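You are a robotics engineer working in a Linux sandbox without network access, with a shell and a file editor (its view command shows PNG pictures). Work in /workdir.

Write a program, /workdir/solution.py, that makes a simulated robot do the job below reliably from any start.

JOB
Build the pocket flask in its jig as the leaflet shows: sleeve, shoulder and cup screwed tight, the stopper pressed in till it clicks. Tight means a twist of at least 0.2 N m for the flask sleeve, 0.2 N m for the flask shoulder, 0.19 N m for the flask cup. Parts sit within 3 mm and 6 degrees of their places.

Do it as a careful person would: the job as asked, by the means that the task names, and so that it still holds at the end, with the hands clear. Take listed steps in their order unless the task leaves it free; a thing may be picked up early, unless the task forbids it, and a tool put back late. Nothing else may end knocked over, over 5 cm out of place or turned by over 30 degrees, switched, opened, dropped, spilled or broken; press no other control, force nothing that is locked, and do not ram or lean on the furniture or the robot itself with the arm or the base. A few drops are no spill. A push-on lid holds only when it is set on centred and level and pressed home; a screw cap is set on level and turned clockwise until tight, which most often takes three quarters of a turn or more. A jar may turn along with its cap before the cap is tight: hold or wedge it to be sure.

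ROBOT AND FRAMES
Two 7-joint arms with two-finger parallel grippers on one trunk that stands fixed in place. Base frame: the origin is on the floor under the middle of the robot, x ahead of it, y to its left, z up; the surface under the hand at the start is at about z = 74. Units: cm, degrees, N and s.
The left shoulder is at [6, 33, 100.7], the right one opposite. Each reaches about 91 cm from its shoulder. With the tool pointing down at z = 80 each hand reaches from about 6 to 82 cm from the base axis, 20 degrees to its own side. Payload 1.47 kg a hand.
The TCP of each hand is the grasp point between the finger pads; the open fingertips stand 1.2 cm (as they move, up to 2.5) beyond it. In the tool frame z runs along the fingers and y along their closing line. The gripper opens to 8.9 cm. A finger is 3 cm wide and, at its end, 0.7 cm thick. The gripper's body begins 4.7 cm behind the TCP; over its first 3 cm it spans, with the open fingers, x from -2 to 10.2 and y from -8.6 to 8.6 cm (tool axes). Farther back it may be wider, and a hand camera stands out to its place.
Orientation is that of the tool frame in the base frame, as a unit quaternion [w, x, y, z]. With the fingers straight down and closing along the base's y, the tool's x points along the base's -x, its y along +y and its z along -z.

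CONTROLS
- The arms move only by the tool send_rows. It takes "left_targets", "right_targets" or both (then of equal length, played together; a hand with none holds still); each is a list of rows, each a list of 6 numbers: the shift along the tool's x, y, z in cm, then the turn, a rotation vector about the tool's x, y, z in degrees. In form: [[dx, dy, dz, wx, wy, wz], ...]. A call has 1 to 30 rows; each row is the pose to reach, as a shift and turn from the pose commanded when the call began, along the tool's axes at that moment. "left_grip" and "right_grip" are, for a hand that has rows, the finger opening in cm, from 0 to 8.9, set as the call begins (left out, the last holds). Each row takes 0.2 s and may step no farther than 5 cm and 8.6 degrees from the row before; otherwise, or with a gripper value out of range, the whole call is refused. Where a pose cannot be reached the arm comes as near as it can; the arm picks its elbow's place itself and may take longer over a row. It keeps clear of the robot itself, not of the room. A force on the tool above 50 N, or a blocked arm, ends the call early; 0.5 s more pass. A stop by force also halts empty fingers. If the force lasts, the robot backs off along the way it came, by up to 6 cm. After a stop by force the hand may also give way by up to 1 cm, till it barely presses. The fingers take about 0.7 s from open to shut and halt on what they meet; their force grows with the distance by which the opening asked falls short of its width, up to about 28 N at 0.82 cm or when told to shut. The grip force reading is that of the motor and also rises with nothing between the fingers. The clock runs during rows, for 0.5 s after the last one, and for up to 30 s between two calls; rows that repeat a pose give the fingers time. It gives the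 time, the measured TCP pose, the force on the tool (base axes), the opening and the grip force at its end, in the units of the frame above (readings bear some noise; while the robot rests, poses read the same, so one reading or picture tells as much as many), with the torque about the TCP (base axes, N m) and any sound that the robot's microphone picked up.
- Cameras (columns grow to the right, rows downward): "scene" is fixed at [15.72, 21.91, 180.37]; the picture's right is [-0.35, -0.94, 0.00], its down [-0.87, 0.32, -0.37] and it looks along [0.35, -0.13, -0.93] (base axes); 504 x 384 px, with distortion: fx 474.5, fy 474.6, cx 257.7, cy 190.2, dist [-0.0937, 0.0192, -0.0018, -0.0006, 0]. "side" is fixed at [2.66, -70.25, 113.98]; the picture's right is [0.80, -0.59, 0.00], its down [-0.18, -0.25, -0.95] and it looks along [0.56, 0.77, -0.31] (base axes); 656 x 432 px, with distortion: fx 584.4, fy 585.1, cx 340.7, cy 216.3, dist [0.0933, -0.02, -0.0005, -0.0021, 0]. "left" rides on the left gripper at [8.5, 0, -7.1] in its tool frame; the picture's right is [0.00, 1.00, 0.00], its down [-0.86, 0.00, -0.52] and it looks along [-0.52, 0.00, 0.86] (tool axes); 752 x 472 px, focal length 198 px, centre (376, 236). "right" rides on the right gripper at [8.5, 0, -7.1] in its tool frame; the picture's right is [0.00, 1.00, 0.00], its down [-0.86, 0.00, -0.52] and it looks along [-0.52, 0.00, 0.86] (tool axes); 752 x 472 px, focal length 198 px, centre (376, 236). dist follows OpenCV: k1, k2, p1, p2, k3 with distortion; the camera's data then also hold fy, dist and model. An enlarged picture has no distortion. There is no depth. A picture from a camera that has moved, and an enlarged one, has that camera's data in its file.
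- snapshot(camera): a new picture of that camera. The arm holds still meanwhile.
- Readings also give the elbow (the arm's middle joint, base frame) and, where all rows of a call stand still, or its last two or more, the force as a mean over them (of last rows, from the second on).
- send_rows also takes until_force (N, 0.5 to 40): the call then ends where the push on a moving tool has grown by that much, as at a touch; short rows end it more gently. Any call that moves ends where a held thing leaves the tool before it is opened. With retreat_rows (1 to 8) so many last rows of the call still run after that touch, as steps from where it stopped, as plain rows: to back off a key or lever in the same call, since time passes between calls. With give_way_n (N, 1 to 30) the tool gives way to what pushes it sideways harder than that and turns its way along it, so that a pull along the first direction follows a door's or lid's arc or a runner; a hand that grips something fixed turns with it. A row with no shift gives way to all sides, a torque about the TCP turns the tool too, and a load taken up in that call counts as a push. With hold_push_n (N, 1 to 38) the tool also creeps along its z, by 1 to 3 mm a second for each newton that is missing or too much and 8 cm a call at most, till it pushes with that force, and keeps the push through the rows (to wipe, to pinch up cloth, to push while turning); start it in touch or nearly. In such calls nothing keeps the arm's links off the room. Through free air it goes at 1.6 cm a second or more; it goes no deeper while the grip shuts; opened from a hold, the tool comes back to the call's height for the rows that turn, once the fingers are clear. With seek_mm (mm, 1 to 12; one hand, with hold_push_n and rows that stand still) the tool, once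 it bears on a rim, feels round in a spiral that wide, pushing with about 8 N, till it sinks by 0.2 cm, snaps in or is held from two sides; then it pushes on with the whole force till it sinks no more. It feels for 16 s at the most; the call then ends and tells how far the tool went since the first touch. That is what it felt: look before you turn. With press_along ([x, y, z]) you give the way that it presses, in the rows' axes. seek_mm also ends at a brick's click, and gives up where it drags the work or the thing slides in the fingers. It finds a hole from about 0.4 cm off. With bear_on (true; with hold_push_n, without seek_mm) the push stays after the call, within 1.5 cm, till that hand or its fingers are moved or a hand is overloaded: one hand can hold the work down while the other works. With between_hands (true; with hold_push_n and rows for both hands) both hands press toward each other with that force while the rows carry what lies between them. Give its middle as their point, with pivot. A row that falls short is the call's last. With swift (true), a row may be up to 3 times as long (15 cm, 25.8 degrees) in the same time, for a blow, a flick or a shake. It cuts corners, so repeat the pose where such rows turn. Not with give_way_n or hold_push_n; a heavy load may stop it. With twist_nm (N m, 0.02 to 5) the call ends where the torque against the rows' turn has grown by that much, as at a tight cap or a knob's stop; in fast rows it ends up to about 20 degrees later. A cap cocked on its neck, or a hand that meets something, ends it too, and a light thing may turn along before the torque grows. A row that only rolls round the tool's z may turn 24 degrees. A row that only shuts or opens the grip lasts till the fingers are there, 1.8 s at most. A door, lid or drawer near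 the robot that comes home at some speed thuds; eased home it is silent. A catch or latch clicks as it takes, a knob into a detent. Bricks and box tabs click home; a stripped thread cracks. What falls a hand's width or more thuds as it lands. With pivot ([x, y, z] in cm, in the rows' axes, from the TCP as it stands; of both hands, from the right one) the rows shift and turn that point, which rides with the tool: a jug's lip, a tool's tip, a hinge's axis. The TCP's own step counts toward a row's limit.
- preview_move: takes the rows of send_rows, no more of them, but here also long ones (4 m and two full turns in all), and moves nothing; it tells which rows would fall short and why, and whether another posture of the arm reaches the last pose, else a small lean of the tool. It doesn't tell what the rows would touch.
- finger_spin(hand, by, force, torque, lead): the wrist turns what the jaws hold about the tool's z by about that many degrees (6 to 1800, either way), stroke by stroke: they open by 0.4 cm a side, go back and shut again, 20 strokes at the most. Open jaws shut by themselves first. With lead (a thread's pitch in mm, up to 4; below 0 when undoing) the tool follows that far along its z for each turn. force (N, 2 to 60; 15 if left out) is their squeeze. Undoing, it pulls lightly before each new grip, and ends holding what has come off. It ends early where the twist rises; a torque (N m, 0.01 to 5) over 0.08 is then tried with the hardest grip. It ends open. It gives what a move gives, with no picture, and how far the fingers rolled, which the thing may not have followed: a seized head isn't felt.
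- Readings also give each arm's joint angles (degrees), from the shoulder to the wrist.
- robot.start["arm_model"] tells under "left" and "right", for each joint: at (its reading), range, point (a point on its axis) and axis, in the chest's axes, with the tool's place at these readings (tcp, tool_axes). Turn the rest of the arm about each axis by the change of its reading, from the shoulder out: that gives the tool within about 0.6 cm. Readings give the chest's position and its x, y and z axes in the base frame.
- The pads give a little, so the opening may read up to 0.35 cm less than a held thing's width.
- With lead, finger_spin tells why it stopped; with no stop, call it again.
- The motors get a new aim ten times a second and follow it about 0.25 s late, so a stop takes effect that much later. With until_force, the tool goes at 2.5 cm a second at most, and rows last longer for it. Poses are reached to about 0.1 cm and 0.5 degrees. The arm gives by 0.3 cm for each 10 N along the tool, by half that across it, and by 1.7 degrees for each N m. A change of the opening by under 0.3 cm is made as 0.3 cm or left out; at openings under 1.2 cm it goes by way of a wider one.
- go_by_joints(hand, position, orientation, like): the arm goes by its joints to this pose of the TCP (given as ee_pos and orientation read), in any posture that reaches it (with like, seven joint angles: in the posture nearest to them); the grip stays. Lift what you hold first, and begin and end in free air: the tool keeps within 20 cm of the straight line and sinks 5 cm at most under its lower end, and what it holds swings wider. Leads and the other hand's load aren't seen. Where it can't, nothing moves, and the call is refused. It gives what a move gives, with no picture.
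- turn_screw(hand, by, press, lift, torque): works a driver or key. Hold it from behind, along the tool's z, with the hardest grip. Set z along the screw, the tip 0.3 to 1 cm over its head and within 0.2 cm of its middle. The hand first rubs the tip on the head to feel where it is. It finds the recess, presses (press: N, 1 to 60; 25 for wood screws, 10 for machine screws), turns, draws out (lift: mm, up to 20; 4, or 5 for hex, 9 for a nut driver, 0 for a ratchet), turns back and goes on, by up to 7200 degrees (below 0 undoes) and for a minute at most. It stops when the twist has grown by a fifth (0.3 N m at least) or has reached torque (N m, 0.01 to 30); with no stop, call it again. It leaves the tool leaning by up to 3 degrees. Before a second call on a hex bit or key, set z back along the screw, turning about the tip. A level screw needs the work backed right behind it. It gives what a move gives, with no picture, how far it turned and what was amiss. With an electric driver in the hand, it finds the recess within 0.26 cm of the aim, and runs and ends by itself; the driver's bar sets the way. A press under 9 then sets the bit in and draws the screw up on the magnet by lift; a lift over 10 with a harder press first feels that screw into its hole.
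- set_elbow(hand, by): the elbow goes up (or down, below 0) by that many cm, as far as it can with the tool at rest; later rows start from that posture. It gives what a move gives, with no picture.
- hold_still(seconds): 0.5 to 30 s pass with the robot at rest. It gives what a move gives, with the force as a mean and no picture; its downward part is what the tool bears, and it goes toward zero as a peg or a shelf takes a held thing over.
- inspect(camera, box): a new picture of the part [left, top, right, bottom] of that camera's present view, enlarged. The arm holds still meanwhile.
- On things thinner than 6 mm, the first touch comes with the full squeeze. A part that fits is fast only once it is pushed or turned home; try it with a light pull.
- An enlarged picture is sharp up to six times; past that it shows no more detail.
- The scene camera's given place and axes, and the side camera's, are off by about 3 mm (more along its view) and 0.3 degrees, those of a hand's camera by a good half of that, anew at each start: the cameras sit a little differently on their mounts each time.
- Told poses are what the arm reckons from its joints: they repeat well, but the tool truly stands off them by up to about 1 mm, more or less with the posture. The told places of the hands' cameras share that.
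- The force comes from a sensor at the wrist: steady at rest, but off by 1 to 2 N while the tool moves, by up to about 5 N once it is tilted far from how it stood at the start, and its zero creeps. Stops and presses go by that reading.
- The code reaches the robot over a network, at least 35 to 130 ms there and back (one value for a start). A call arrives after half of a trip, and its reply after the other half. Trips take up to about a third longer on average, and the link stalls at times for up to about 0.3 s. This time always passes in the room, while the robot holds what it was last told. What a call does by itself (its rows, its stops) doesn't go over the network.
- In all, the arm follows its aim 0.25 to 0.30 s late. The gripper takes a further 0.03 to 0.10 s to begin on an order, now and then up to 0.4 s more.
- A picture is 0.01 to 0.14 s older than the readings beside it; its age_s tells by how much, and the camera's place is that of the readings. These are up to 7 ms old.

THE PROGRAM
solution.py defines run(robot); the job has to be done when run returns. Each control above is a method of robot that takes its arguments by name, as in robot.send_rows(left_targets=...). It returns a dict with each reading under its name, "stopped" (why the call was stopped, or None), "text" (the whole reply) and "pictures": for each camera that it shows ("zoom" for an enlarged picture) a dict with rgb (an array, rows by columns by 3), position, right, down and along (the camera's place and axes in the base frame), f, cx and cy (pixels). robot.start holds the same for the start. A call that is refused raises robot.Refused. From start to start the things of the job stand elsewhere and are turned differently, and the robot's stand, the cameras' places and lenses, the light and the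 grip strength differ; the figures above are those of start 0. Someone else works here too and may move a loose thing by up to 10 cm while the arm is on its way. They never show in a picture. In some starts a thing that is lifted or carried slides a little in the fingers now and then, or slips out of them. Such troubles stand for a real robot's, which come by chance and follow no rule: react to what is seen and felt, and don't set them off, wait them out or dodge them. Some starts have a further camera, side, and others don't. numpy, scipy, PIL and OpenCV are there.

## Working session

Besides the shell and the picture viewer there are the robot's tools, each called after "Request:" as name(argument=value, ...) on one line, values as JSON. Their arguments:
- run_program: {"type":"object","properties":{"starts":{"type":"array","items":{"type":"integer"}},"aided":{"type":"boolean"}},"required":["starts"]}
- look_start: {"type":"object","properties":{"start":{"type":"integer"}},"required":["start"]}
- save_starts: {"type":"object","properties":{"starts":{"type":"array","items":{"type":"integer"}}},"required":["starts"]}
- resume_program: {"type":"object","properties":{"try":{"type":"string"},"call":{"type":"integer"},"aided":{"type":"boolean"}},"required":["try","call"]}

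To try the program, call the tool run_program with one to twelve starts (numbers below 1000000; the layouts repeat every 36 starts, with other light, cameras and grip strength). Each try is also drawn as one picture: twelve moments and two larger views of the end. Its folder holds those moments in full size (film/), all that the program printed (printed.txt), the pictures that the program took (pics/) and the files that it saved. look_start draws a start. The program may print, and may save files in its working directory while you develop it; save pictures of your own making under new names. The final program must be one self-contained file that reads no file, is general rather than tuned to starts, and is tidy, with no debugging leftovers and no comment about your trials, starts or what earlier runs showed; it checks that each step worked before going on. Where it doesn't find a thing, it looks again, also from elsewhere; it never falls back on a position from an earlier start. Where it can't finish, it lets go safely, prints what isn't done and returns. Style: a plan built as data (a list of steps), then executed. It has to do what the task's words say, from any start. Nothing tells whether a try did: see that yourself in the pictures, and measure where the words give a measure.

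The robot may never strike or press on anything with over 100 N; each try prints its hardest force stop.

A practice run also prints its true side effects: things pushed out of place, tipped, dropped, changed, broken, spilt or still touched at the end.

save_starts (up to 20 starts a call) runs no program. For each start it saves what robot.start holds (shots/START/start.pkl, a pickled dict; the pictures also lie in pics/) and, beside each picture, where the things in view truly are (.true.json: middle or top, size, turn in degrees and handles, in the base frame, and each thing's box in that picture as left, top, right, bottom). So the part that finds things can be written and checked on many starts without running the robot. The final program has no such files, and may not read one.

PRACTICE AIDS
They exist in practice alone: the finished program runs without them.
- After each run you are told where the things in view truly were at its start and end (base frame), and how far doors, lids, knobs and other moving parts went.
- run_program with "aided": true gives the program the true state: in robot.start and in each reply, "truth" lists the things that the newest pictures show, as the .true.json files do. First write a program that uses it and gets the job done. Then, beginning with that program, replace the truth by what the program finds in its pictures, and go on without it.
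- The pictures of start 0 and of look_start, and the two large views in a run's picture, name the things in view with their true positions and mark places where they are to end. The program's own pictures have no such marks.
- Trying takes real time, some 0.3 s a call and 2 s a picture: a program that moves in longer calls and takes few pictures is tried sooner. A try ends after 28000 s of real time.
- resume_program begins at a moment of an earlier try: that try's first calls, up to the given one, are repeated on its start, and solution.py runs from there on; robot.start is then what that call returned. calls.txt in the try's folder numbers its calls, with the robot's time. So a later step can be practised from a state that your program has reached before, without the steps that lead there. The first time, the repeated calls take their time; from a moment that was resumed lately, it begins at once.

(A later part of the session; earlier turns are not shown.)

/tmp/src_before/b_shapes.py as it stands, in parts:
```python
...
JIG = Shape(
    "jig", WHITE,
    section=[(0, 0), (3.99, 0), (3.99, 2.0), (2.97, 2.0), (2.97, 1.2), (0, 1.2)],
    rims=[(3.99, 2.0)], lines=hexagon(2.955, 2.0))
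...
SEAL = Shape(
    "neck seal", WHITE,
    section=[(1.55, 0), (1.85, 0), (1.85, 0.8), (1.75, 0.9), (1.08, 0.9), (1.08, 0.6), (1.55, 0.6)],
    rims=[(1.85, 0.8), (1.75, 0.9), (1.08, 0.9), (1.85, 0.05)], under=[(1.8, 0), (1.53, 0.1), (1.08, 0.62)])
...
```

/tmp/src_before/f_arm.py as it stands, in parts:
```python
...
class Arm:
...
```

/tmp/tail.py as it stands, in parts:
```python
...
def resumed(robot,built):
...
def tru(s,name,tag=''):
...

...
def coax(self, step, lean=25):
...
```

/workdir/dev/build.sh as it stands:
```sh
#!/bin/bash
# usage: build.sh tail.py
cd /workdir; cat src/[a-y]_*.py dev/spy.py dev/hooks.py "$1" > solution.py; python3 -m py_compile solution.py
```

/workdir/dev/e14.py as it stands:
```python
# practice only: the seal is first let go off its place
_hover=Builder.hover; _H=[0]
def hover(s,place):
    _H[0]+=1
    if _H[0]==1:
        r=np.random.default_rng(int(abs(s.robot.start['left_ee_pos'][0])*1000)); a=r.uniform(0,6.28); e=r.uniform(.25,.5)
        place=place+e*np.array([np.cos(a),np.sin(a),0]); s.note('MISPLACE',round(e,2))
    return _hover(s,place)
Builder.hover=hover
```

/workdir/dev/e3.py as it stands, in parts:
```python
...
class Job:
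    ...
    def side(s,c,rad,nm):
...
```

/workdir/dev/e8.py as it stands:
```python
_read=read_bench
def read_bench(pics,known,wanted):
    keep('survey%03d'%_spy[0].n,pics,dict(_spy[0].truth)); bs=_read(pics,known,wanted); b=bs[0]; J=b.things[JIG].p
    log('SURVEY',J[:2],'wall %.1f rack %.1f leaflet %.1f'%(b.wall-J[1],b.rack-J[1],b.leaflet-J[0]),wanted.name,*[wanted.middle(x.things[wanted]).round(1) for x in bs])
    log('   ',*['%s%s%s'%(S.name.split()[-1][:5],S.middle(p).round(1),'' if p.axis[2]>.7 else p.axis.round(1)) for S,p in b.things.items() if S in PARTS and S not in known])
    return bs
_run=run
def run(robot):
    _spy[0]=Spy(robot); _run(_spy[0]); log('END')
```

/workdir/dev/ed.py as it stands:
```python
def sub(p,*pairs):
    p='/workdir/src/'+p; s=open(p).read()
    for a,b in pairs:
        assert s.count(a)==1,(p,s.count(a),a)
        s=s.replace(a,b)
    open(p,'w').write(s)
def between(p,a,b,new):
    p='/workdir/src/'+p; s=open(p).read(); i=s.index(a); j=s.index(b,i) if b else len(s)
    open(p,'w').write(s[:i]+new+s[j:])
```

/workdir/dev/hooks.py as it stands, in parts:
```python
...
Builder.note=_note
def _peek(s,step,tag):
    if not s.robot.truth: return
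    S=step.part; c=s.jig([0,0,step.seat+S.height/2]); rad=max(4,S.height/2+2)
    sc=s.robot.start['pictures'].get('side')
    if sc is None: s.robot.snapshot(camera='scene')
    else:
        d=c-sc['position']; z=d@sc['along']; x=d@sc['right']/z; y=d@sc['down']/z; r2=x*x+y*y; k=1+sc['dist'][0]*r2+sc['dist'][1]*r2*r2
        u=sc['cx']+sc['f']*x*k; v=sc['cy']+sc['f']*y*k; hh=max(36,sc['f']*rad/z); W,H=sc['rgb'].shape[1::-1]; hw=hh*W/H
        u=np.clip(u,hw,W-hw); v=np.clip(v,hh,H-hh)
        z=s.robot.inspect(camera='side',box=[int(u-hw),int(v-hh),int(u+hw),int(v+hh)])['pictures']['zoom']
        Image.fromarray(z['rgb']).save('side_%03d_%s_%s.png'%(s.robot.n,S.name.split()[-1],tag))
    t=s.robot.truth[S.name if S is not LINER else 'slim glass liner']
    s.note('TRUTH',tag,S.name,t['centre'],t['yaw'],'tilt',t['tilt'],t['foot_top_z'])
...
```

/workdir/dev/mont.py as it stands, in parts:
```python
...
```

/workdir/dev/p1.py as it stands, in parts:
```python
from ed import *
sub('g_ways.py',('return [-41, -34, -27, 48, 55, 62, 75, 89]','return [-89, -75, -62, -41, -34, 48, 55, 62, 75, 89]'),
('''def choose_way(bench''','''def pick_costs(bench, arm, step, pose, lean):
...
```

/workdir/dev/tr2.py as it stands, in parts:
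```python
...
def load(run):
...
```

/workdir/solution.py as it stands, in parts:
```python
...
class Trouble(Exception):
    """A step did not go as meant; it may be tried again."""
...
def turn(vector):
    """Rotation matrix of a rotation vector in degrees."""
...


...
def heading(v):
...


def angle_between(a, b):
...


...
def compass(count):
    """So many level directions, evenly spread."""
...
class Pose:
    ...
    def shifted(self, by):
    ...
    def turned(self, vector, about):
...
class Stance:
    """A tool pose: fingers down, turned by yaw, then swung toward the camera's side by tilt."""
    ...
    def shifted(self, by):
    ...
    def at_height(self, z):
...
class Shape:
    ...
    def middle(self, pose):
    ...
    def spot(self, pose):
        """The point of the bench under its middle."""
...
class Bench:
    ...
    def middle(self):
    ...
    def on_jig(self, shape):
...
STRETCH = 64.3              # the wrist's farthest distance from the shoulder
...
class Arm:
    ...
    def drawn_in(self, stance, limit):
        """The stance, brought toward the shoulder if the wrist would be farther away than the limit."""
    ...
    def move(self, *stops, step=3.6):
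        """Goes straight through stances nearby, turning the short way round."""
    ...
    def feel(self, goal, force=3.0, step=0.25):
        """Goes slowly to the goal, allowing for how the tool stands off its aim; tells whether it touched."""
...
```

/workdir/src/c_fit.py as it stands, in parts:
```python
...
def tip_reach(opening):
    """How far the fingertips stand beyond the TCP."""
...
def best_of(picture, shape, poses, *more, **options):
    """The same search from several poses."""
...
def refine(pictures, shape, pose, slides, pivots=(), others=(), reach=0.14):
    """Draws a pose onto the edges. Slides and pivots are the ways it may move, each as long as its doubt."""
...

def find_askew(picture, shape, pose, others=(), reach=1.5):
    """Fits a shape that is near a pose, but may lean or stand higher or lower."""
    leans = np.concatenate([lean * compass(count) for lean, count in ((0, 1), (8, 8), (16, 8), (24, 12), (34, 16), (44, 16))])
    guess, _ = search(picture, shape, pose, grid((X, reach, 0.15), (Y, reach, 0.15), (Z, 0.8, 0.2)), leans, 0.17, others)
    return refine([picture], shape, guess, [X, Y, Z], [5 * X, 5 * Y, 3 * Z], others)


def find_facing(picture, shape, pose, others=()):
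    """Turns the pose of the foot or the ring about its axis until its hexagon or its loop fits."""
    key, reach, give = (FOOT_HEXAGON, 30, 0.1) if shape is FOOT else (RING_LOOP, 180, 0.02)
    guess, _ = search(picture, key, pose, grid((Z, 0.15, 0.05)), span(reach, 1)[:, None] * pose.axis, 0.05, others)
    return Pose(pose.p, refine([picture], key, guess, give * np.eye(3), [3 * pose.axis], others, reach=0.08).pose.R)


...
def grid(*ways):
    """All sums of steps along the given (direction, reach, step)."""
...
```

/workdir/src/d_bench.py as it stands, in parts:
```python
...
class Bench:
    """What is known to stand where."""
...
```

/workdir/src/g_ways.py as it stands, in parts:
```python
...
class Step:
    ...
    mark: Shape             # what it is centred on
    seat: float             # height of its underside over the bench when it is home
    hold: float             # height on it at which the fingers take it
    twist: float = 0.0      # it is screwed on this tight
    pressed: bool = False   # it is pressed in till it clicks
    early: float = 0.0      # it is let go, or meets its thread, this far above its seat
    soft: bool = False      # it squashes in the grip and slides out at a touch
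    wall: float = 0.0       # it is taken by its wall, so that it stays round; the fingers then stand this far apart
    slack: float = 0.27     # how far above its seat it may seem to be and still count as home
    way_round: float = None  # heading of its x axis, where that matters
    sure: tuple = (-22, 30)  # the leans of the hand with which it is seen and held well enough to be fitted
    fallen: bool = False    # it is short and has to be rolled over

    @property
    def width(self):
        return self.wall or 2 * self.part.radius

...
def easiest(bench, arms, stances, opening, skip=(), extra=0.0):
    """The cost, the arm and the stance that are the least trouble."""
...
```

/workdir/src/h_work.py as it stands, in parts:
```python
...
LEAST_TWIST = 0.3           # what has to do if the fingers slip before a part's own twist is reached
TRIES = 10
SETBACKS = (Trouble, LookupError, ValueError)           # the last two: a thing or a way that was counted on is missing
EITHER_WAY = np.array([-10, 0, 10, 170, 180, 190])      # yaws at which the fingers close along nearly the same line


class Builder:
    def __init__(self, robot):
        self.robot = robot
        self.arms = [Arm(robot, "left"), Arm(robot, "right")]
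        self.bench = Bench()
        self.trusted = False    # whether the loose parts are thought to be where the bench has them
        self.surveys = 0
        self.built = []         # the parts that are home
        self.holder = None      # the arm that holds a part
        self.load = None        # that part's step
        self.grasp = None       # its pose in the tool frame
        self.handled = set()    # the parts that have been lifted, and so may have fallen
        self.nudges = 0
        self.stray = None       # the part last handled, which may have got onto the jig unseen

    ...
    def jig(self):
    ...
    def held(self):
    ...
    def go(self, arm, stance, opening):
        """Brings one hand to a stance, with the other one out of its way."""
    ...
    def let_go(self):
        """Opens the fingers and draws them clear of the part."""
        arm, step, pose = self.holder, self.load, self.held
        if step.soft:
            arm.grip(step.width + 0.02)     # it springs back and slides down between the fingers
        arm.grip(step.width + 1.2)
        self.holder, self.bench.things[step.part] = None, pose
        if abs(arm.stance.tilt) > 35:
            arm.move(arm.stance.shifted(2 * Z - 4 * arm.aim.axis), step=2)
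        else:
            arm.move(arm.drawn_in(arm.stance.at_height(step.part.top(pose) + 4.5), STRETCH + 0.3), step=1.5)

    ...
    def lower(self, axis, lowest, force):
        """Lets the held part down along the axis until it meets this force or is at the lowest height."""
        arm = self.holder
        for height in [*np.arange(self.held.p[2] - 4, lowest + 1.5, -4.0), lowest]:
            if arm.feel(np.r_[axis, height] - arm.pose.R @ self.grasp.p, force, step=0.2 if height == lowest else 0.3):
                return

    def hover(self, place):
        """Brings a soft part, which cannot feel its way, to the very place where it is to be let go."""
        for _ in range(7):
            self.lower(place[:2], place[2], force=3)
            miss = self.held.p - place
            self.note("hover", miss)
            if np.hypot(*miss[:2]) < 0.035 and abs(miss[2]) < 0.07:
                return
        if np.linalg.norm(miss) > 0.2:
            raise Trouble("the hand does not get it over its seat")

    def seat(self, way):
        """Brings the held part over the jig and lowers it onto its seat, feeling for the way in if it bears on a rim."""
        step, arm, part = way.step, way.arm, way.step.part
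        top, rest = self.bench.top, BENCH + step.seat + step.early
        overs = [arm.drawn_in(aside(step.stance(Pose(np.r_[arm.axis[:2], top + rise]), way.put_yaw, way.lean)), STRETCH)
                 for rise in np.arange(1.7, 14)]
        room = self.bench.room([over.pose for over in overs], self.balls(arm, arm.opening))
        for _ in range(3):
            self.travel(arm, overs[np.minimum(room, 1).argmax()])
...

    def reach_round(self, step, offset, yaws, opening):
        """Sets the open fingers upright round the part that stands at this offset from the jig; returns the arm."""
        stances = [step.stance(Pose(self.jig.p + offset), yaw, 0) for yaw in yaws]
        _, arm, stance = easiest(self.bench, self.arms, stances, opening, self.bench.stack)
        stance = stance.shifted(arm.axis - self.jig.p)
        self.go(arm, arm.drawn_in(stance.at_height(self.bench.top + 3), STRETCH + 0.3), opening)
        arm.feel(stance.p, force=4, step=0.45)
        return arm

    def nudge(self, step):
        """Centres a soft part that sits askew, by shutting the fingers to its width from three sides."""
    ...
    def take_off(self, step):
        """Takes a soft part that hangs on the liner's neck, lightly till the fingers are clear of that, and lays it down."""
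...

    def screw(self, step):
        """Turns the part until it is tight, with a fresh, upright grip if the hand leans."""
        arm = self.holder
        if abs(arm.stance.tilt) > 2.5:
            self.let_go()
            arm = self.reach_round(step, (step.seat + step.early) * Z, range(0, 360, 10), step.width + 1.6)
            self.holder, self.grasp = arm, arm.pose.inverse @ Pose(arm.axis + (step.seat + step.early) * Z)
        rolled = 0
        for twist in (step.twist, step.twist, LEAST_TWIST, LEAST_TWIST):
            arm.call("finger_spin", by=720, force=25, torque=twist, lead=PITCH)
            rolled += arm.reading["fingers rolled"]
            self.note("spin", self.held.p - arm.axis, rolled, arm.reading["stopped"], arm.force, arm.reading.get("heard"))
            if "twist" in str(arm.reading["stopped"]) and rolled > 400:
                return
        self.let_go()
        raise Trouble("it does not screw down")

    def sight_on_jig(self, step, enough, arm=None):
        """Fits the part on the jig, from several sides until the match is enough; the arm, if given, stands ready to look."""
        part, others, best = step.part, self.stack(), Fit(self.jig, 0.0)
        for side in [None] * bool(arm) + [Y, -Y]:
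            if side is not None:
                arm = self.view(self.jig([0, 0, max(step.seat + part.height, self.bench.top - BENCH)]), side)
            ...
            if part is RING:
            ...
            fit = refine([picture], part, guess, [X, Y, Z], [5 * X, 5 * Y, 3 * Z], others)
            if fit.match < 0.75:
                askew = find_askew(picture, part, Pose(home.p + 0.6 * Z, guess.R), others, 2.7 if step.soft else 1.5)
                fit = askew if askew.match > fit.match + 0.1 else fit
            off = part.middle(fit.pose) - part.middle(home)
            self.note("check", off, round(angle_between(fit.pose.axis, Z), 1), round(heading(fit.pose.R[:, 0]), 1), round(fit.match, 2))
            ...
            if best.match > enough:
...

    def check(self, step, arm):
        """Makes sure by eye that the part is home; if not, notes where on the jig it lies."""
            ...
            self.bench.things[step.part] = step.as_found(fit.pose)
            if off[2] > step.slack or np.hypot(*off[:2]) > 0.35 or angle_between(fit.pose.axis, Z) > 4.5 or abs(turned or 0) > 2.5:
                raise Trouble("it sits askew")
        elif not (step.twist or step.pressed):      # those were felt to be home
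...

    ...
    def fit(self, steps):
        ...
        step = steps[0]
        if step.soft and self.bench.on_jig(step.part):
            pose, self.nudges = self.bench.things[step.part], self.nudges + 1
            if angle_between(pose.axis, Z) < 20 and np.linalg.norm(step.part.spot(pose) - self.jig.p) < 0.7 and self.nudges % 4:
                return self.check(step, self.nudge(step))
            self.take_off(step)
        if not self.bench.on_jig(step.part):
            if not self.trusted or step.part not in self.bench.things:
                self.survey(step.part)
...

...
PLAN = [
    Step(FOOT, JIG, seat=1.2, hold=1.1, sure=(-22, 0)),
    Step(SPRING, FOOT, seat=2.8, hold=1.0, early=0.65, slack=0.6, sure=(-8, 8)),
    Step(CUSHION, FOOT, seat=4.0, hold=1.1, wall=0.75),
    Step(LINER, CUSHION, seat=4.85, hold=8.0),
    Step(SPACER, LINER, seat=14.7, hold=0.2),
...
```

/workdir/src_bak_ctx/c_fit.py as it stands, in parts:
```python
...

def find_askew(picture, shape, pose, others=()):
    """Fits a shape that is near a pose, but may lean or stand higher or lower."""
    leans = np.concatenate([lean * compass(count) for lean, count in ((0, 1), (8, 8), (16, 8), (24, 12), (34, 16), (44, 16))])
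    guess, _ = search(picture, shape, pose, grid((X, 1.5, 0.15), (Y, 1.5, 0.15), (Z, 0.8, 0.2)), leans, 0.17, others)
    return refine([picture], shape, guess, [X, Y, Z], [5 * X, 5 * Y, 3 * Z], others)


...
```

```bash
cd /workdir/dev; python3 - <<'P'
from ed import *
sub('c_fit.py',
('def find_askew(picture, shape, pose, others=(), reach=1.5):','def find_askew(picture, shape, pose, others=()):'),
('grid((X, reach, 0.15), (Y, reach, 0.15), (Z, 0.8, 0.2))','grid((X, 1.5, 0.15), (Y, 1.5, 0.15), (Z, 0.8, 0.2))'),
('def find_facing(','''def find_hanging(picture, shape, home, others):
    """Fits a ring that has caught on the neck it belongs on: the more it leans, the farther it has slid to that side."""
    poses = [home.turned(tilt * np.cross(Z, way), shape.middle(home)).shifted(min(0.018 * tilt, 0.68) * way + 0.22 * Z)
             for tilt in range(8, 53, 6) for way in compass(8 + tilt // 2)]
    guess, _ = best_of(picture, shape, poses, grid((X, 0.24, 0.08), (Y, 0.24, 0.08), (Z, 0.1, 0.1)), step=0.08, others=others)
    return refine([picture], shape, guess, [0.3 * X, 0.3 * Y, 0.2 * Z], [5 * X, 5 * Y], others)


def find_facing('''))
between('h_work.py','    def hover(self','    def seat(self','''    def hover(self, place):
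        """Brings a soft part, which cannot feel its way, to the very place where it is to be let go."""
        self.lower(place[:2], place[2], force=3)
        for _ in range(6):
            miss = self.held.p - place
            self.note("hover", miss)
            if np.hypot(*miss[:2]) < 0.04 and abs(miss[2]) < 0.08:
                return
            self.holder.feel(self.holder.pose.p - miss / 2)     # the arm overshoots such small steps
        if np.linalg.norm(self.held.p - place) > 0.25:
            raise Trouble("the hand does not get it over its seat")

''')
between('h_work.py','    def reach_round(self','    def screw(self','''    def coax(self, step):
        """Draws a soft ring that hangs askew over its neck, slowly, with a corner of the shut fingers in its hole."""
        pose, over_neck = self.bench.things[step.part], self.jig([0, 0, step.seat + 0.7])
        hole = (pose([0, 0, step.part.height]) - over_neck) * [1, 1, 0]
        uphill = compass(1)[0] @ turn(heading(-pose.axis) * Z).T
        stances = [Stance(over_neck, heading(uphill) + 180 * (tilt < 0), tilt) for tilt in (-25, 25, -18, 18)]
        stances = [stance.shifted(stance.pose.R @ [1.5 * np.sign(stance.tilt), 0, -tip_reach(0)]) for stance in stances]
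        cost, arm, stance = easiest(self.bench, self.arms, stances, 0, self.bench.stack, np.array([0, 0, 1, 1]))
        stance = stance.shifted(arm.axis - self.jig.p)
        self.note("coax", arm.side, round(cost, 1), stance.tilt, hole)
        self.go(arm, stance.shifted(hole + 0.3 * uphill + 3 * Z), 0)
        for way, pace in ((hole + 0.3 * uphill, 0.3), (0.3 * uphill, 0.05), (1.2 * uphill, 0.05)):
            arm.feel(stance.p + way, force=4, step=pace)
            self.note("drag", arm.pose.p - stance.p, arm.force)
        arm.move(arm.stance.shifted(3 * Z), step=1.0)

    def grip_anew(self, step):
        """Lets go of the part on the jig and sets the open fingers upright round it; returns the arm that does so."""
        self.let_go()
        rest, opening = (step.seat + step.early) * Z, step.width + 1.6
        stances = [step.stance(Pose(self.jig.p + rest), yaw, 0) for yaw in range(0, 360, 10)]
        _, arm, stance = easiest(self.bench, self.arms, stances, opening, self.bench.stack)
        stance = stance.shifted(arm.axis - self.jig.p)
        self.go(arm, arm.drawn_in(stance.at_height(self.bench.top + 3), STRETCH + 0.3), opening)
        arm.feel(stance.p, force=4, step=0.45)
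        self.holder, self.grasp = arm, arm.pose.inverse @ Pose(arm.axis + rest)
        return arm

''')
sub('h_work.py',
('        uphill = compass(1)[0] @ turn(heading(-pose.axis) * Z).T\n','        uphill = turn(heading(-pose.axis) * Z) @ X\n'),
('''        arm = self.holder
        if abs(arm.stance.tilt) > 2.5:
            self.let_go()
            arm = self.reach_round(step, (step.seat + step.early) * Z, range(0, 360, 10), step.width + 1.6)
            self.holder, self.grasp = arm, arm.pose.inverse @ Pose(arm.axis + (step.seat + step.early) * Z)
        rolled = 0
''','''        arm, rolled = self.grip_anew(step) if abs(self.holder.stance.tilt) > 2.5 else self.holder, 0
'''),
('        self.nudges = 0\n',''),
('EITHER_WAY = np.array([-10, 0, 10, 170, 180, 190])      # yaws at which the fingers close along nearly the same line\n',''),
('''            if fit.match < 0.75:
                askew = find_askew(picture, part, Pose(home.p + 0.6 * Z, guess.R), others, 2.7 if step.soft else 1.5)
                fit = askew if askew.match > fit.match + 0.1 else fit
''','''            if step.soft:
                fit = max(fit, find_hanging(picture, part, home, others), key=lambda fit: fit.match)
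            elif fit.match < 0.75:
                askew = find_askew(picture, part, Pose(home.p + 0.6 * Z, guess.R), others)
                fit = askew if askew.match > fit.match + 0.1 else fit
'''),
('    def check(self, step, arm):','    def check(self, step, arm=None):'),
('''            if off[2] > step.slack or np.hypot(*off[:2]) > 0.35 or angle_between(fit.pose.axis, Z) > 4.5 or abs(turned or 0) > 2.5:
''','''            if max(off[2] / 0.27, np.hypot(*off[:2]) / 0.35, angle_between(fit.pose.axis, Z) / 4.5, abs(turned or 0) / 2.5) > step.slack:
'''),
('''        if step.soft and self.bench.on_jig(step.part):
            pose, self.nudges = self.bench.things[step.part], self.nudges + 1
            if angle_between(pose.axis, Z) < 20 and np.linalg.norm(step.part.spot(pose) - self.jig.p) < 0.7 and self.nudges % 4:
                return self.check(step, self.nudge(step))
            self.take_off(step)
''','''        if step.soft and self.bench.on_jig(step.part):
            self.coax(step)
            return self.check(step)
        if self.bench.on_jig(step.part) and not (step.twist or step.pressed):
            with suppress(Trouble):     # from another side it may prove to be home after all
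                return self.check(step)
'''),
('early=0.65, slack=0.6,','early=0.65, slack=2.2,'),
)
sub('g_ways.py',('    slack: float = 0.27     # how far above its seat it may seem to be and still count as home','    slack: float = 1.0      # how many times the usual doubt there is in its place as a picture gives it'))
P
cd ..; sed -i 's/^def _peek(s,step,tag):/def _peek(s,step,tag):/' dev/hooks.py; cat dev/e8.py dev/e14.py > /tmp/tail.py; dev/build.sh /tmp/tail.py; python3 -m pyflakes solution.py | head; sed -n 1,200p dev/mock.py | head -60
```

```text
# ideal robot with stubbed sight: exercises the logic and watches elbows, wrists and clearances
import sys,os,pickle,json,glob,time,numpy as np
_d='/tmp/mock'+os.environ.get('MK',''); os.makedirs(_d,exist_ok=True); os.chdir(_d)
G={}; exec(compile(open('/workdir/solution.py').read(),'solution.py','exec'),G); globals().update({k:v for k,v in G.items() if k[0]!='_'})
def truth(s):
    T={}
    for f in sorted(glob.glob(f'/workdir/shots/{s}/pics/*.true.json')):
        for t in json.load(open(f))['things']: T[t['name']]=t
    return T
class Mock:
    class Refused(Exception): pass
    def __init__(s,n):
        s.start=pickle.load(open(f'/workdir/shots/{n}/start.pkl','rb')); s.T=truth(n); s.start['truth']=list(s.T.values()); s.r={k:v for k,v in s.start.items() if k!='pictures'}
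        s.arm={h:Arm(s,h) for h in('left','right')}; s.pose={h:a.pose for h,a in s.arm.items()}; s.j={h:np.array(s.start[h+'_joint angles']) for h in s.arm}
        s.rows=0; s.swings=0; s.worst=dict(elbow=-99,q6=99,margin=99,miss=0,gap=99); s.where={}; s.n=0
        s.wall=s.T['carrying ring']['centre'][1]+24.6+54
    def out(s,**k):
        s.n+=1
        for h,p in s.pose.items():
            x,y,z,w=Rotation.from_matrix(p.R).as_quat(); s.r[h+'_ee_pos']=p.p.tolist(); s.r[h+'_orientation']=[w,x,y,z]; s.r[h+'_joint angles']=s.j[h].tolist()
        return {**s.r,'stopped':None,**k}
    def bad(s,key,v,sign):
        if sign*v>sign*s.worst[key]:
            s.worst[key]=round(float(v),1); f=sys._getframe(2); names=[]
            while f:
                if f.f_code.co_filename=='solution.py' and f.f_code.co_name not in('call','send','follow','move','run','build','fit'): names.append(f.f_code.co_name)
                if 'step' in f.f_locals and hasattr(f.f_locals['step'],'part'): part=f.f_locals['step'].part.name.split()[-1]; names.append('') if 0 else None; s.part=part
                f=f.f_back
            s.where[key]=getattr(s,'part','')+':'+'/'.join(names[:2])
    def send_rows(s,**k):
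        h='left' if 'left_targets' in k else 'right'; p0=s.pose[h]; rows=k[h+'_targets']; assert 1<=len(rows)<=30; last=p0; c=s.arm[h].chain
        o='right' if h=='left' else 'left'
        for r in rows:
            p=p0@Pose(np.array(r[:3]),turn(r[3:])); d=last.inverse@p
            assert np.linalg.norm(d.p)<=5 and np.linalg.norm(Rotation.from_matrix(d.R).as_rotvec(degrees=True))<=8.6,('row too long',d.p)
            last=p; j=s.j[h]=c.track(s.j[h],p); t,pts,_=c.forward(j); s.rows+=1
            if h=='left': s.bad('elbow',pts[3][1]-s.wall,1)
            s.bad('q6',abs(j[5]),-1); s.bad('margin',np.minimum(j-c.range[:,0],c.range[:,1]-j).min(),-1); s.bad('miss',np.linalg.norm(t.p-p.p),1)
            A=p(HB[:,:3]); B=s.pose[o](HB[:,:3]); gap=(np.linalg.norm(A[:,None]-B,axis=-1)-HB[:,3]-HB[:,3:]).min(); s.bad('gap',gap,-1)
            if gap<3 and os.environ.get('V'): print(s.n,h,p.p.round(0),p.axis.round(1),s.pose[o].p.round(0),s.pose[o].axis.round(1),round(gap,1))
        s.pose[h]=last
        if h+'_grip' in k:
            g=k[h+'_grip']; s.r[h+'_gripper_width']=g+.9 if all(np.allclose(r,0,atol=1e-6) for r in rows) and g<s.r[h+'_gripper_width']-2 else g
        return s.out(**({'heard':'snap'} if k.get('hold_push_n',0)>20 else {}))
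    def go_by_joints(s,hand,position,orientation,like=None):
        w,x,y,z=orientation; s.pose[hand]=Pose(np.array(position),Rotation.from_quat([x,y,z,w]).as_matrix()); s.j[hand]=s.arm[hand].chain.track(np.array(like,float),s.pose[hand]); s.swings+=1; return s.out()
    def finger_spin(s,hand,**k): return s.out(**{'stopped':'the twist at the wrist rose','fingers rolled':530})
    def shot(s,h):
        if h not in s.pose: return dict(rgb=np.zeros((8,8,3),np.uint8))
        A=CAMERA_AXES@s.pose[h].R.T; return dict(rgb=np.zeros((472,752,3),np.uint8),right=A[0],down=A[1],along=A[2],f=198,cx=376,cy=236)
    def snapshot(s,camera): return {'pictures':{camera:s.shot(camera)}}
    def inspect(s,camera,box): assert 0<=box[0]<box[2]<=752 and 0<=box[1]<box[3]<=472,box; return {'pictures':{'zoom':s.shot(camera)}}
G["print"]=lambda *a,**k:print(*a,**k) if k else None
HB=hand_balls(6)[::12]; HB=np.r_[HB,hand_balls(6)[-5:]]
G['search']=lambda picture,shape,pose,*a,**k:(pose,1.); G['refine']=lambda pictures,shape,pose,*a,**k:Fit(pose,1.); G['keep']=lambda *a:None
if os.path.exists('/workdir/dev/mock_extra.py'): exec(open('/workdir/dev/mock_extra.py').read())
for n in map(int,sys.argv[1:]):
    open('log.txt','w'); m=Mock(n); t=time.time(); G['run'](m)
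    print(n,'calls',m.n,'rows',m.rows,'swings',m.swings,'%.0fs'%(time.time()-t),' '.join(f'{k} {v}({m.where[k]})' if {'elbow':v>-13,'q6':v<12,'margin':v<5,'miss':v>.3,'gap':v<4}[k] else '' for k,v in m.worst.items()),' '.join('%s:%s'%(l.split()[4][:5],l.split('[')[2].split()[1].rstrip('.')) for l in open('log.txt') if ' way ' in l and (abs(float(l.split('[')[2].split()[1]))>8 or float(l.split()[-1].rstrip(']') or l.split()[-2])<74.5) and 'sleeve' not in l),[l[-60:] for l in open('log.txt') if 'TROUBLE' in l][:1],flush=True)
python3.13: No module named pyflakes
```

```bash
cd /workdir/dev; cat > c1.py <<'P'
from lib import *
import pickle,json,glob
class R: pass
seen={}
for n in range(36):
    r=R(); r.start=pickle.load(open(f'/workdir/shots/{n}/start.pkl','rb')); T={}
    for f in sorted(glob.glob(f'/workdir/shots/{n}/pics/*.true.json')):
        for t in json.load(open(f))['things']: T[t['name']]=t
    J=np.r_[np.array(T['carrying ring']['centre'][:2])+[-6.05,24.6],74]; key=tuple(J[:2].round())
    if key in seen: seen[key][0]+=1; continue
    arms=[Arm(r,'left'),Arm(r,'right')]; b=Bench({JIG:Pose(J)},J[1]+54,J[1]-49,J[0]+21); arms[0].outermost=b.wall-13.5
    out=[]
    for up in range(0,360,20):
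        opts=list(product((25,-25,18,-18,12,-12,6,-6),(0,20,-20,40,-40)))
        st=[Stance(J+17.45*Z,up+180*(t<0)+o,t) for t,o in opts]; st=[s.shifted(s.pose.R@[1.5*np.sign(s.tilt),0,-2.54]) for s in st]
        ex=np.array([(25-abs(t))/8+(o/25)**2 for t,o in opts]); c,a,s=easiest(b,arms,st,0,[JIG],ex); t,o=opts[[x is s for x in st].index(True)]
        out.append('X' if c>50 else '.' if (abs(t),o)==(25,0) else '%d/%d'%(abs(t),o))
    seen[key]=[1,' '.join(out)]
for k in sorted(seen): print([int(x) for x in k],*seen[k])
P
python3 c1.py
```

```text
[51, -1] 2 . . . . . . . . . . . . . . . . . .
[51, 4] 4 . . . . . . . . . . . . . . . . . .
[56, -6] 1 . 25/20 . . . . . . . . . . . . . . . .
[56, -1] 3 25/-20 . . . . . . . . . . . . . . . . .
[56, 4] 4 . . . . . . . . . . . . . . . . . 25/-20
[56, 9] 1 . . . . . . . . . . . . . . . . . .
[56, 14] 3 . . . . . . . . . . . . . . . . . .
[61, -1] 2 12/0 18/20 25/20 . . . . . . . . . . . . . 25/-20 25/-20
[61, 4] 1 12/0 25/20 . . . . . . . . . . . . . . 25/-20 12/0
[61, 9] 1 18/0 25/20 . . . . . . . . . . . . . 25/-20 18/0 18/0
[61, 14] 2 25/20 . . . . . . . . . . . . . . . 25/-20 18/0
[66, -6] 2 6/0 6/0 6/0 25/20 . . . . . . . . . . . . 25/-20 6/0
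[66, -1] 5 6/-40 X 25/40 25/20 . . . . . . . . . . . 25/-20 25/-20 25/-40
[66, 4] 2 6/0 6/0 25/20 25/20 . . . . . . . . . . . 25/-20 25/-40 6/0
[66, 9] 3 6/0 6/0 25/20 . . . . . . . . . . . 25/-20 6/0 6/0 6/0
```

```bash
cd /workdir/dev; python3 - <<'P'
from ed import *
between('h_work.py','    def coax(self','    def grip_anew','''    def coax(self, step):
        """Draws a soft ring that hangs askew over its neck, slowly, with a corner of the shut fingers in its hole."""
        pose = self.bench.things[step.part]
        hole, uphill = (pose([0, 0, step.part.height]) - self.jig.p) * [1, 1, 0], turn(heading(-pose.axis) * Z) @ X
        stances, extra = [], []
        for lean, slant, side in product(COAX_LEANS, (0, 20, -20), (1, -1)):
            corner = self.jig([0, 0, step.seat + np.interp(lean, [-6, 0, 12], [1.15, 1.0, 0.7])])
            stance = Stance(corner, heading(side * uphill) + slant, side * lean)
            stances.append(stance.shifted(stance.pose.R @ [1.5 * side, 0, -tip_reach(0)]))
            extra.append((25 - lean) / 8 + abs(slant) / 30)
        cost, arm, stance = easiest(self.bench, self.arms, stances, 0, self.bench.stack, np.array(extra))
        stance = stance.shifted(arm.axis - self.jig.p)
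        self.note("coax", arm.side, round(cost, 1), stance.tilt, hole)
        self.go(arm, arm.drawn_in(stance.shifted(hole + 0.3 * uphill + 3 * Z), STRETCH + 0.3), 0)
        for way, pace in ((hole + 0.3 * uphill, 0.3), (0.3 * uphill, 0.05), (1.2 * uphill, 0.05)):
            arm.feel(stance.p + way, force=4, step=pace)
            self.note("drag", arm.pose.p - stance.p, arm.force)
        arm.move(arm.drawn_in(arm.stance.shifted(3 * Z), STRETCH + 0.3), step=1.0)

''')
sub('h_work.py',('TRIES = 10\n','TRIES = 10\nCOAX_LEANS = (25, 18, 12, 6, 0, -6)\n'))
P
cat > x5.py <<'P'

def run(robot):
    s=resumed(robot,6); step=PLAN[6]; t=tru(s,'neck seal','start')
    for k in range(4):
        fit=s.sight_on_jig(step,0.7); s.bench.things[SEAL]=fit.pose
        s.coax(step); t=tru(s,'neck seal','coaxed')
        if t['tilt']<3: break
P
(python3 res2.py 032_start269 193; echo "COAX_LEANS=(0,)"; cat x5.py) > /tmp/tail.py; cd ..; dev/build.sh /tmp/tail.py
```

```text
(no output)
```

Request:
resume_program(try="032_start269", call=193, aided=true)

```text
start 269: the program ran to its end; ended at 525 s after 11 calls; force stops 0; side effects: none; picture: runs/038_start269/film.png
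truly, at the start (base frame, cm): flask foot middle [49.6, -14.3, 75.6], turned 80.0 degrees; foot spring middle [58.6, -43.0, 74.8], turned -60.0 degrees; liner cushion middle [71.3, 17.5, 75.1], turned 143.0 degrees; slim glass liner middle [52.1, 12.3, 80.2], turned -33.0 degrees; spacer ring middle [57.2, 34.2, 74.6], turned 2.0 degrees; neck seal middle [41.6, 8.7, 74.4], turned -158.0 degrees; carrying ring middle [62.4, -25.5, 76.3], turned -90.0 degrees; inner beaker middle [51.7, -25.3, 75.3], turned 76.0 degrees; flask sleeve middle [41.0, 24.3, 76.9], turned 58.0 degrees; flask shoulder middle [40.9, -7.5, 76.0], turned -104.0 degrees; flask stopper middle [70.8, 9.3, 75.3], turned 62.0 degrees; flask cup middle [43.2, -37.4, 76.0], turned -11.0 degrees; temperature probe middle [37.7, -51.4, 74.7], turned 0.0 degrees; temperature probe middle [45.7, -51.4, 74.7], turned 0.0 degrees; temperature probe middle [41.7, -52.6, 74.7], turned 0.0 degrees
truly, at the end (base frame, cm): flask foot middle [56.5, -1.0, 76.8], turned 89.0 degrees; slim glass liner middle [56.5, -1.0, 85.1], turned -33.0 degrees; spacer ring middle [56.5, -1.0, 89.3], turned 3.0 degrees; neck seal middle [56.4, -1.0, 91.2], turned -155.0 degrees; carrying ring middle [62.4, -25.5, 76.3], turned -90.0 degrees; inner beaker middle [51.7, -25.3, 75.3], turned 76.0 degrees; flask sleeve middle [56.5, -1.0, 84.1], turned 90.0 degrees; flask shoulder middle [40.9, -7.5, 76.0], turned -104.0 degrees; flask stopper middle [70.8, 9.3, 75.3], turned 62.0 degrees; flask cup middle [43.2, -37.4, 76.0], turned -11.0 degrees; temperature probe middle [45.7, -51.4, 74.7], turned 0.0 degrees; test flask middle [64.5, -55.0, 83.9], turned -90.0 degrees; leaflet middle [88.5, 1.3, 87.3], turned -96.0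 degrees; temperature probe middle [53.7, -51.4, 74.7], turned 0.0 degrees; temperature probe middle [49.7, -52.6, 74.7], turned 0.0 degrees; temperature probe middle [41.7, -52.6, 74.7], turned 0.0 degrees
```

```bash
cd /workdir; grep -v '    fit' runs/038_start269/log.txt | cut -c1-110 | sed 's/^ \[[0-9]* [0-9]*s\]//'; cd dev; (python3 res2.py 032_start269 193; echo "COAX_LEANS=(-6,)"; cat x5.py) > /tmp/tail.py; cd ..; dev/build.sh /tmp/tail.py
```

```text
 T start [-0.5 -0.2 17.4] tilt 35
 check [-0.618 -0.151  0.143] 35.1 -3.7 0.92
 coax left 3.1 0 [-1.092 -0.358  0.   ]
 drag [-0.847 -0.266 -0.02 ] [-0.34  0.34 -0.16]
 drag [0.253 0.094 0.05 ] [-0.58  0.34  0.  ]
 drag [1.173 0.514 0.03 ] [-0.47  0.31 -0.11]
 T coaxed [-0.   0.  17.2] tilt 0
```

Request:
resume_program(try="032_start269", call=193, aided=true)

```text
start 269: the program ran to its end; ended at 631 s after 44 calls; force stops 0; side effects: none; picture: runs/039_start269/film.png
truly, at the start (base frame, cm): flask foot middle [49.6, -14.3, 75.6], turned 80.0 degrees; foot spring middle [58.6, -43.0, 74.8], turned -60.0 degrees; liner cushion middle [71.3, 17.5, 75.1], turned 143.0 degrees; slim glass liner middle [52.1, 12.3, 80.2], turned -33.0 degrees; spacer ring middle [57.2, 34.2, 74.6], turned 2.0 degrees; neck seal middle [41.6, 8.7, 74.4], turned -158.0 degrees; carrying ring middle [62.4, -25.5, 76.3], turned -90.0 degrees; inner beaker middle [51.7, -25.3, 75.3], turned 76.0 degrees; flask sleeve middle [41.0, 24.3, 76.9], turned 58.0 degrees; flask shoulder middle [40.9, -7.5, 76.0], turned -104.0 degrees; flask stopper middle [70.8, 9.3, 75.3], turned 62.0 degrees; flask cup middle [43.2, -37.4, 76.0], turned -11.0 degrees; temperature probe middle [37.7, -51.4, 74.7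], turned 0.0 degrees; temperature probe middle [45.7, -51.4, 74.7], turned 0.0 degrees; temperature probe middle [41.7, -52.6, 74.7], turned 0.0 degrees
truly, at the end (base frame, cm): flask foot middle [56.5, -1.0, 76.8], turned 90.0 degrees; slim glass liner middle [56.5, -1.0, 85.1], turned -32.0 degrees; spacer ring middle [56.5, -1.0, 89.3], turned 13.0 degrees; neck seal middle [56.2, -1.2, 91.5], turned -155.0 degrees; carrying ring middle [62.4, -25.5, 76.3], turned -90.0 degrees; inner beaker middle [51.7, -25.3, 75.3], turned 76.0 degrees; flask sleeve middle [56.5, -1.0, 84.1], turned 91.0 degrees; flask shoulder middle [40.9, -7.5, 76.0], turned -104.0 degrees; flask stopper middle [70.8, 9.3, 75.3], turned 62.0 degrees; flask cup middle [43.2, -37.4, 76.0], turned -11.0 degrees; temperature probe middle [45.7, -51.4, 74.7], turned 0.0 degrees; test flask middle [64.5, -55.0, 83.9], turned -90.0 degrees; temperature probe middle [53.7, -51.4, 74.7], turned 0.0 degrees; temperature probe middle [49.7, -52.6, 74.7], turned 0.0 degrees; leaflet middle [88.5, 1.3, 87.3], turned -96.0 degrees; temperature probe middle [41.7, -52.6, 74.7], turned 0.0 degrees
```

```bash
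cd /workdir; grep -v '    fit' runs/039_start269/log.txt | cut -c1-110 | sed 's/^ \[[0-9]* [0-9]*s\]//'
```

```text
 T start [-0.5 -0.2 17.4] tilt 35
 check [-0.616 -0.152  0.14 ] 35.1 -3.7 0.93
 coax left 3.9 -6 [-1.091 -0.358  0.   ]
 drag [-0.83  -0.276  0.001] [-0.32  0.32  0.1 ]
 drag [0.25  0.194 0.051] [-0.56  0.27 -0.19]
 drag [1.07  0.404 0.041] [-0.88  0.39  0.17]
 T coaxed [-0.3 -0.2 17.5] tilt 19
 check [-0.349 -0.132  0.236] 18.6 -0.9 0.95
 coax left 3.9 -6 [-0.606 -0.259  0.   ]
 drag [-0.308 -0.095 -0.019] [-0.29  0.4  -0.16]
 drag [0.172 0.115 0.071] [-0.5   0.41  0.08]
 drag [1.042 0.515 0.001] [-0.66  0.29 -0.01]
 T coaxed [-0.2 -0.2 17.5] tilt 18
 check [-0.343 -0.134  0.248] 18.0 -0.8 0.94
 coax left 3.9 -6 [-0.592 -0.257  0.   ]
 drag [-0.325 -0.151 -0.029] [-0.05  0.24 -0.02]
 drag [0.345 0.149 0.021] [-0.05  0.31  0.1 ]
 drag [0.985 0.539 0.071] [-0.45  0.11 -0.02]
 T coaxed [-0.2 -0.1 17.5] tilt 18
 check [-0.312 -0.101  0.234] 17.8 -0.8 0.93
 coax left 3.9 -6 [-0.56  -0.221  0.   ]
 drag [-0.268 -0.095 -0.009] [-0.07  0.61  0.12]
 drag [0.242 0.125 0.021] [-0.17  0.4   0.1 ]
 drag [1.122 0.505 0.001] [-0.52  0.44  0.28]
 T coaxed [-0.2 -0.2 17.5] tilt 18
```

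```bash
cd /workdir/dev; python3 - <<'P'
from ed import *
sub('h_work.py',('COAX_LEANS = (25, 18, 12, 6, 0, -6)','COAX_LEANS = (25, 18, 12, 6, 0)'),('np.interp(lean, [-6, 0, 12], [1.15, 1.0, 0.7])','np.interp(lean, [0, 12], [0.95, 0.7])'))
P
cat > e15.py <<'P'
_coax=Builder.coax; _C=[0]
def coax(s,step):
    global COAX_LEANS
    _C[0]+=1; COAX_LEANS=(0,) if _C[0]<3 else (25,18,12,6,0)
    return _coax(s,step)
Builder.coax=coax
P
sed -i 's/e=r.uniform(.25,.5)/e=r.uniform(.08,.5)/' e14.py; cd ..; dev/build.sh dev/e8.py; cd dev; for k in 0 1 2 3; do MK=$k python3 mock.py $((k*9)) $((k*9+4)) & done; wait; cd ..; cat dev/e8.py dev/e14.py dev/e15.py > /tmp/tail.py; dev/build.sh /tmp/tail.py
```

```text
9 calls 197 rows 1596 swings 9 26s       []
0 calls 203 rows 1713 swings 12 28s       []
18 calls 228 rows 1922 swings 7 34s      sprin:22 cushi:15 seal:15 ring:15 stopp:15 cup:15 []
27 calls 216 rows 1823 swings 9 38s      beake:15 []
13 calls 205 rows 1688 swings 12 27s       []
4 calls 205 rows 1760 swings 13 28s       []
22 calls 217 rows 1794 swings 11 26s      liner:15 []
31 calls 212 rows 1826 swings 10 23s      stopp:-15 []
```

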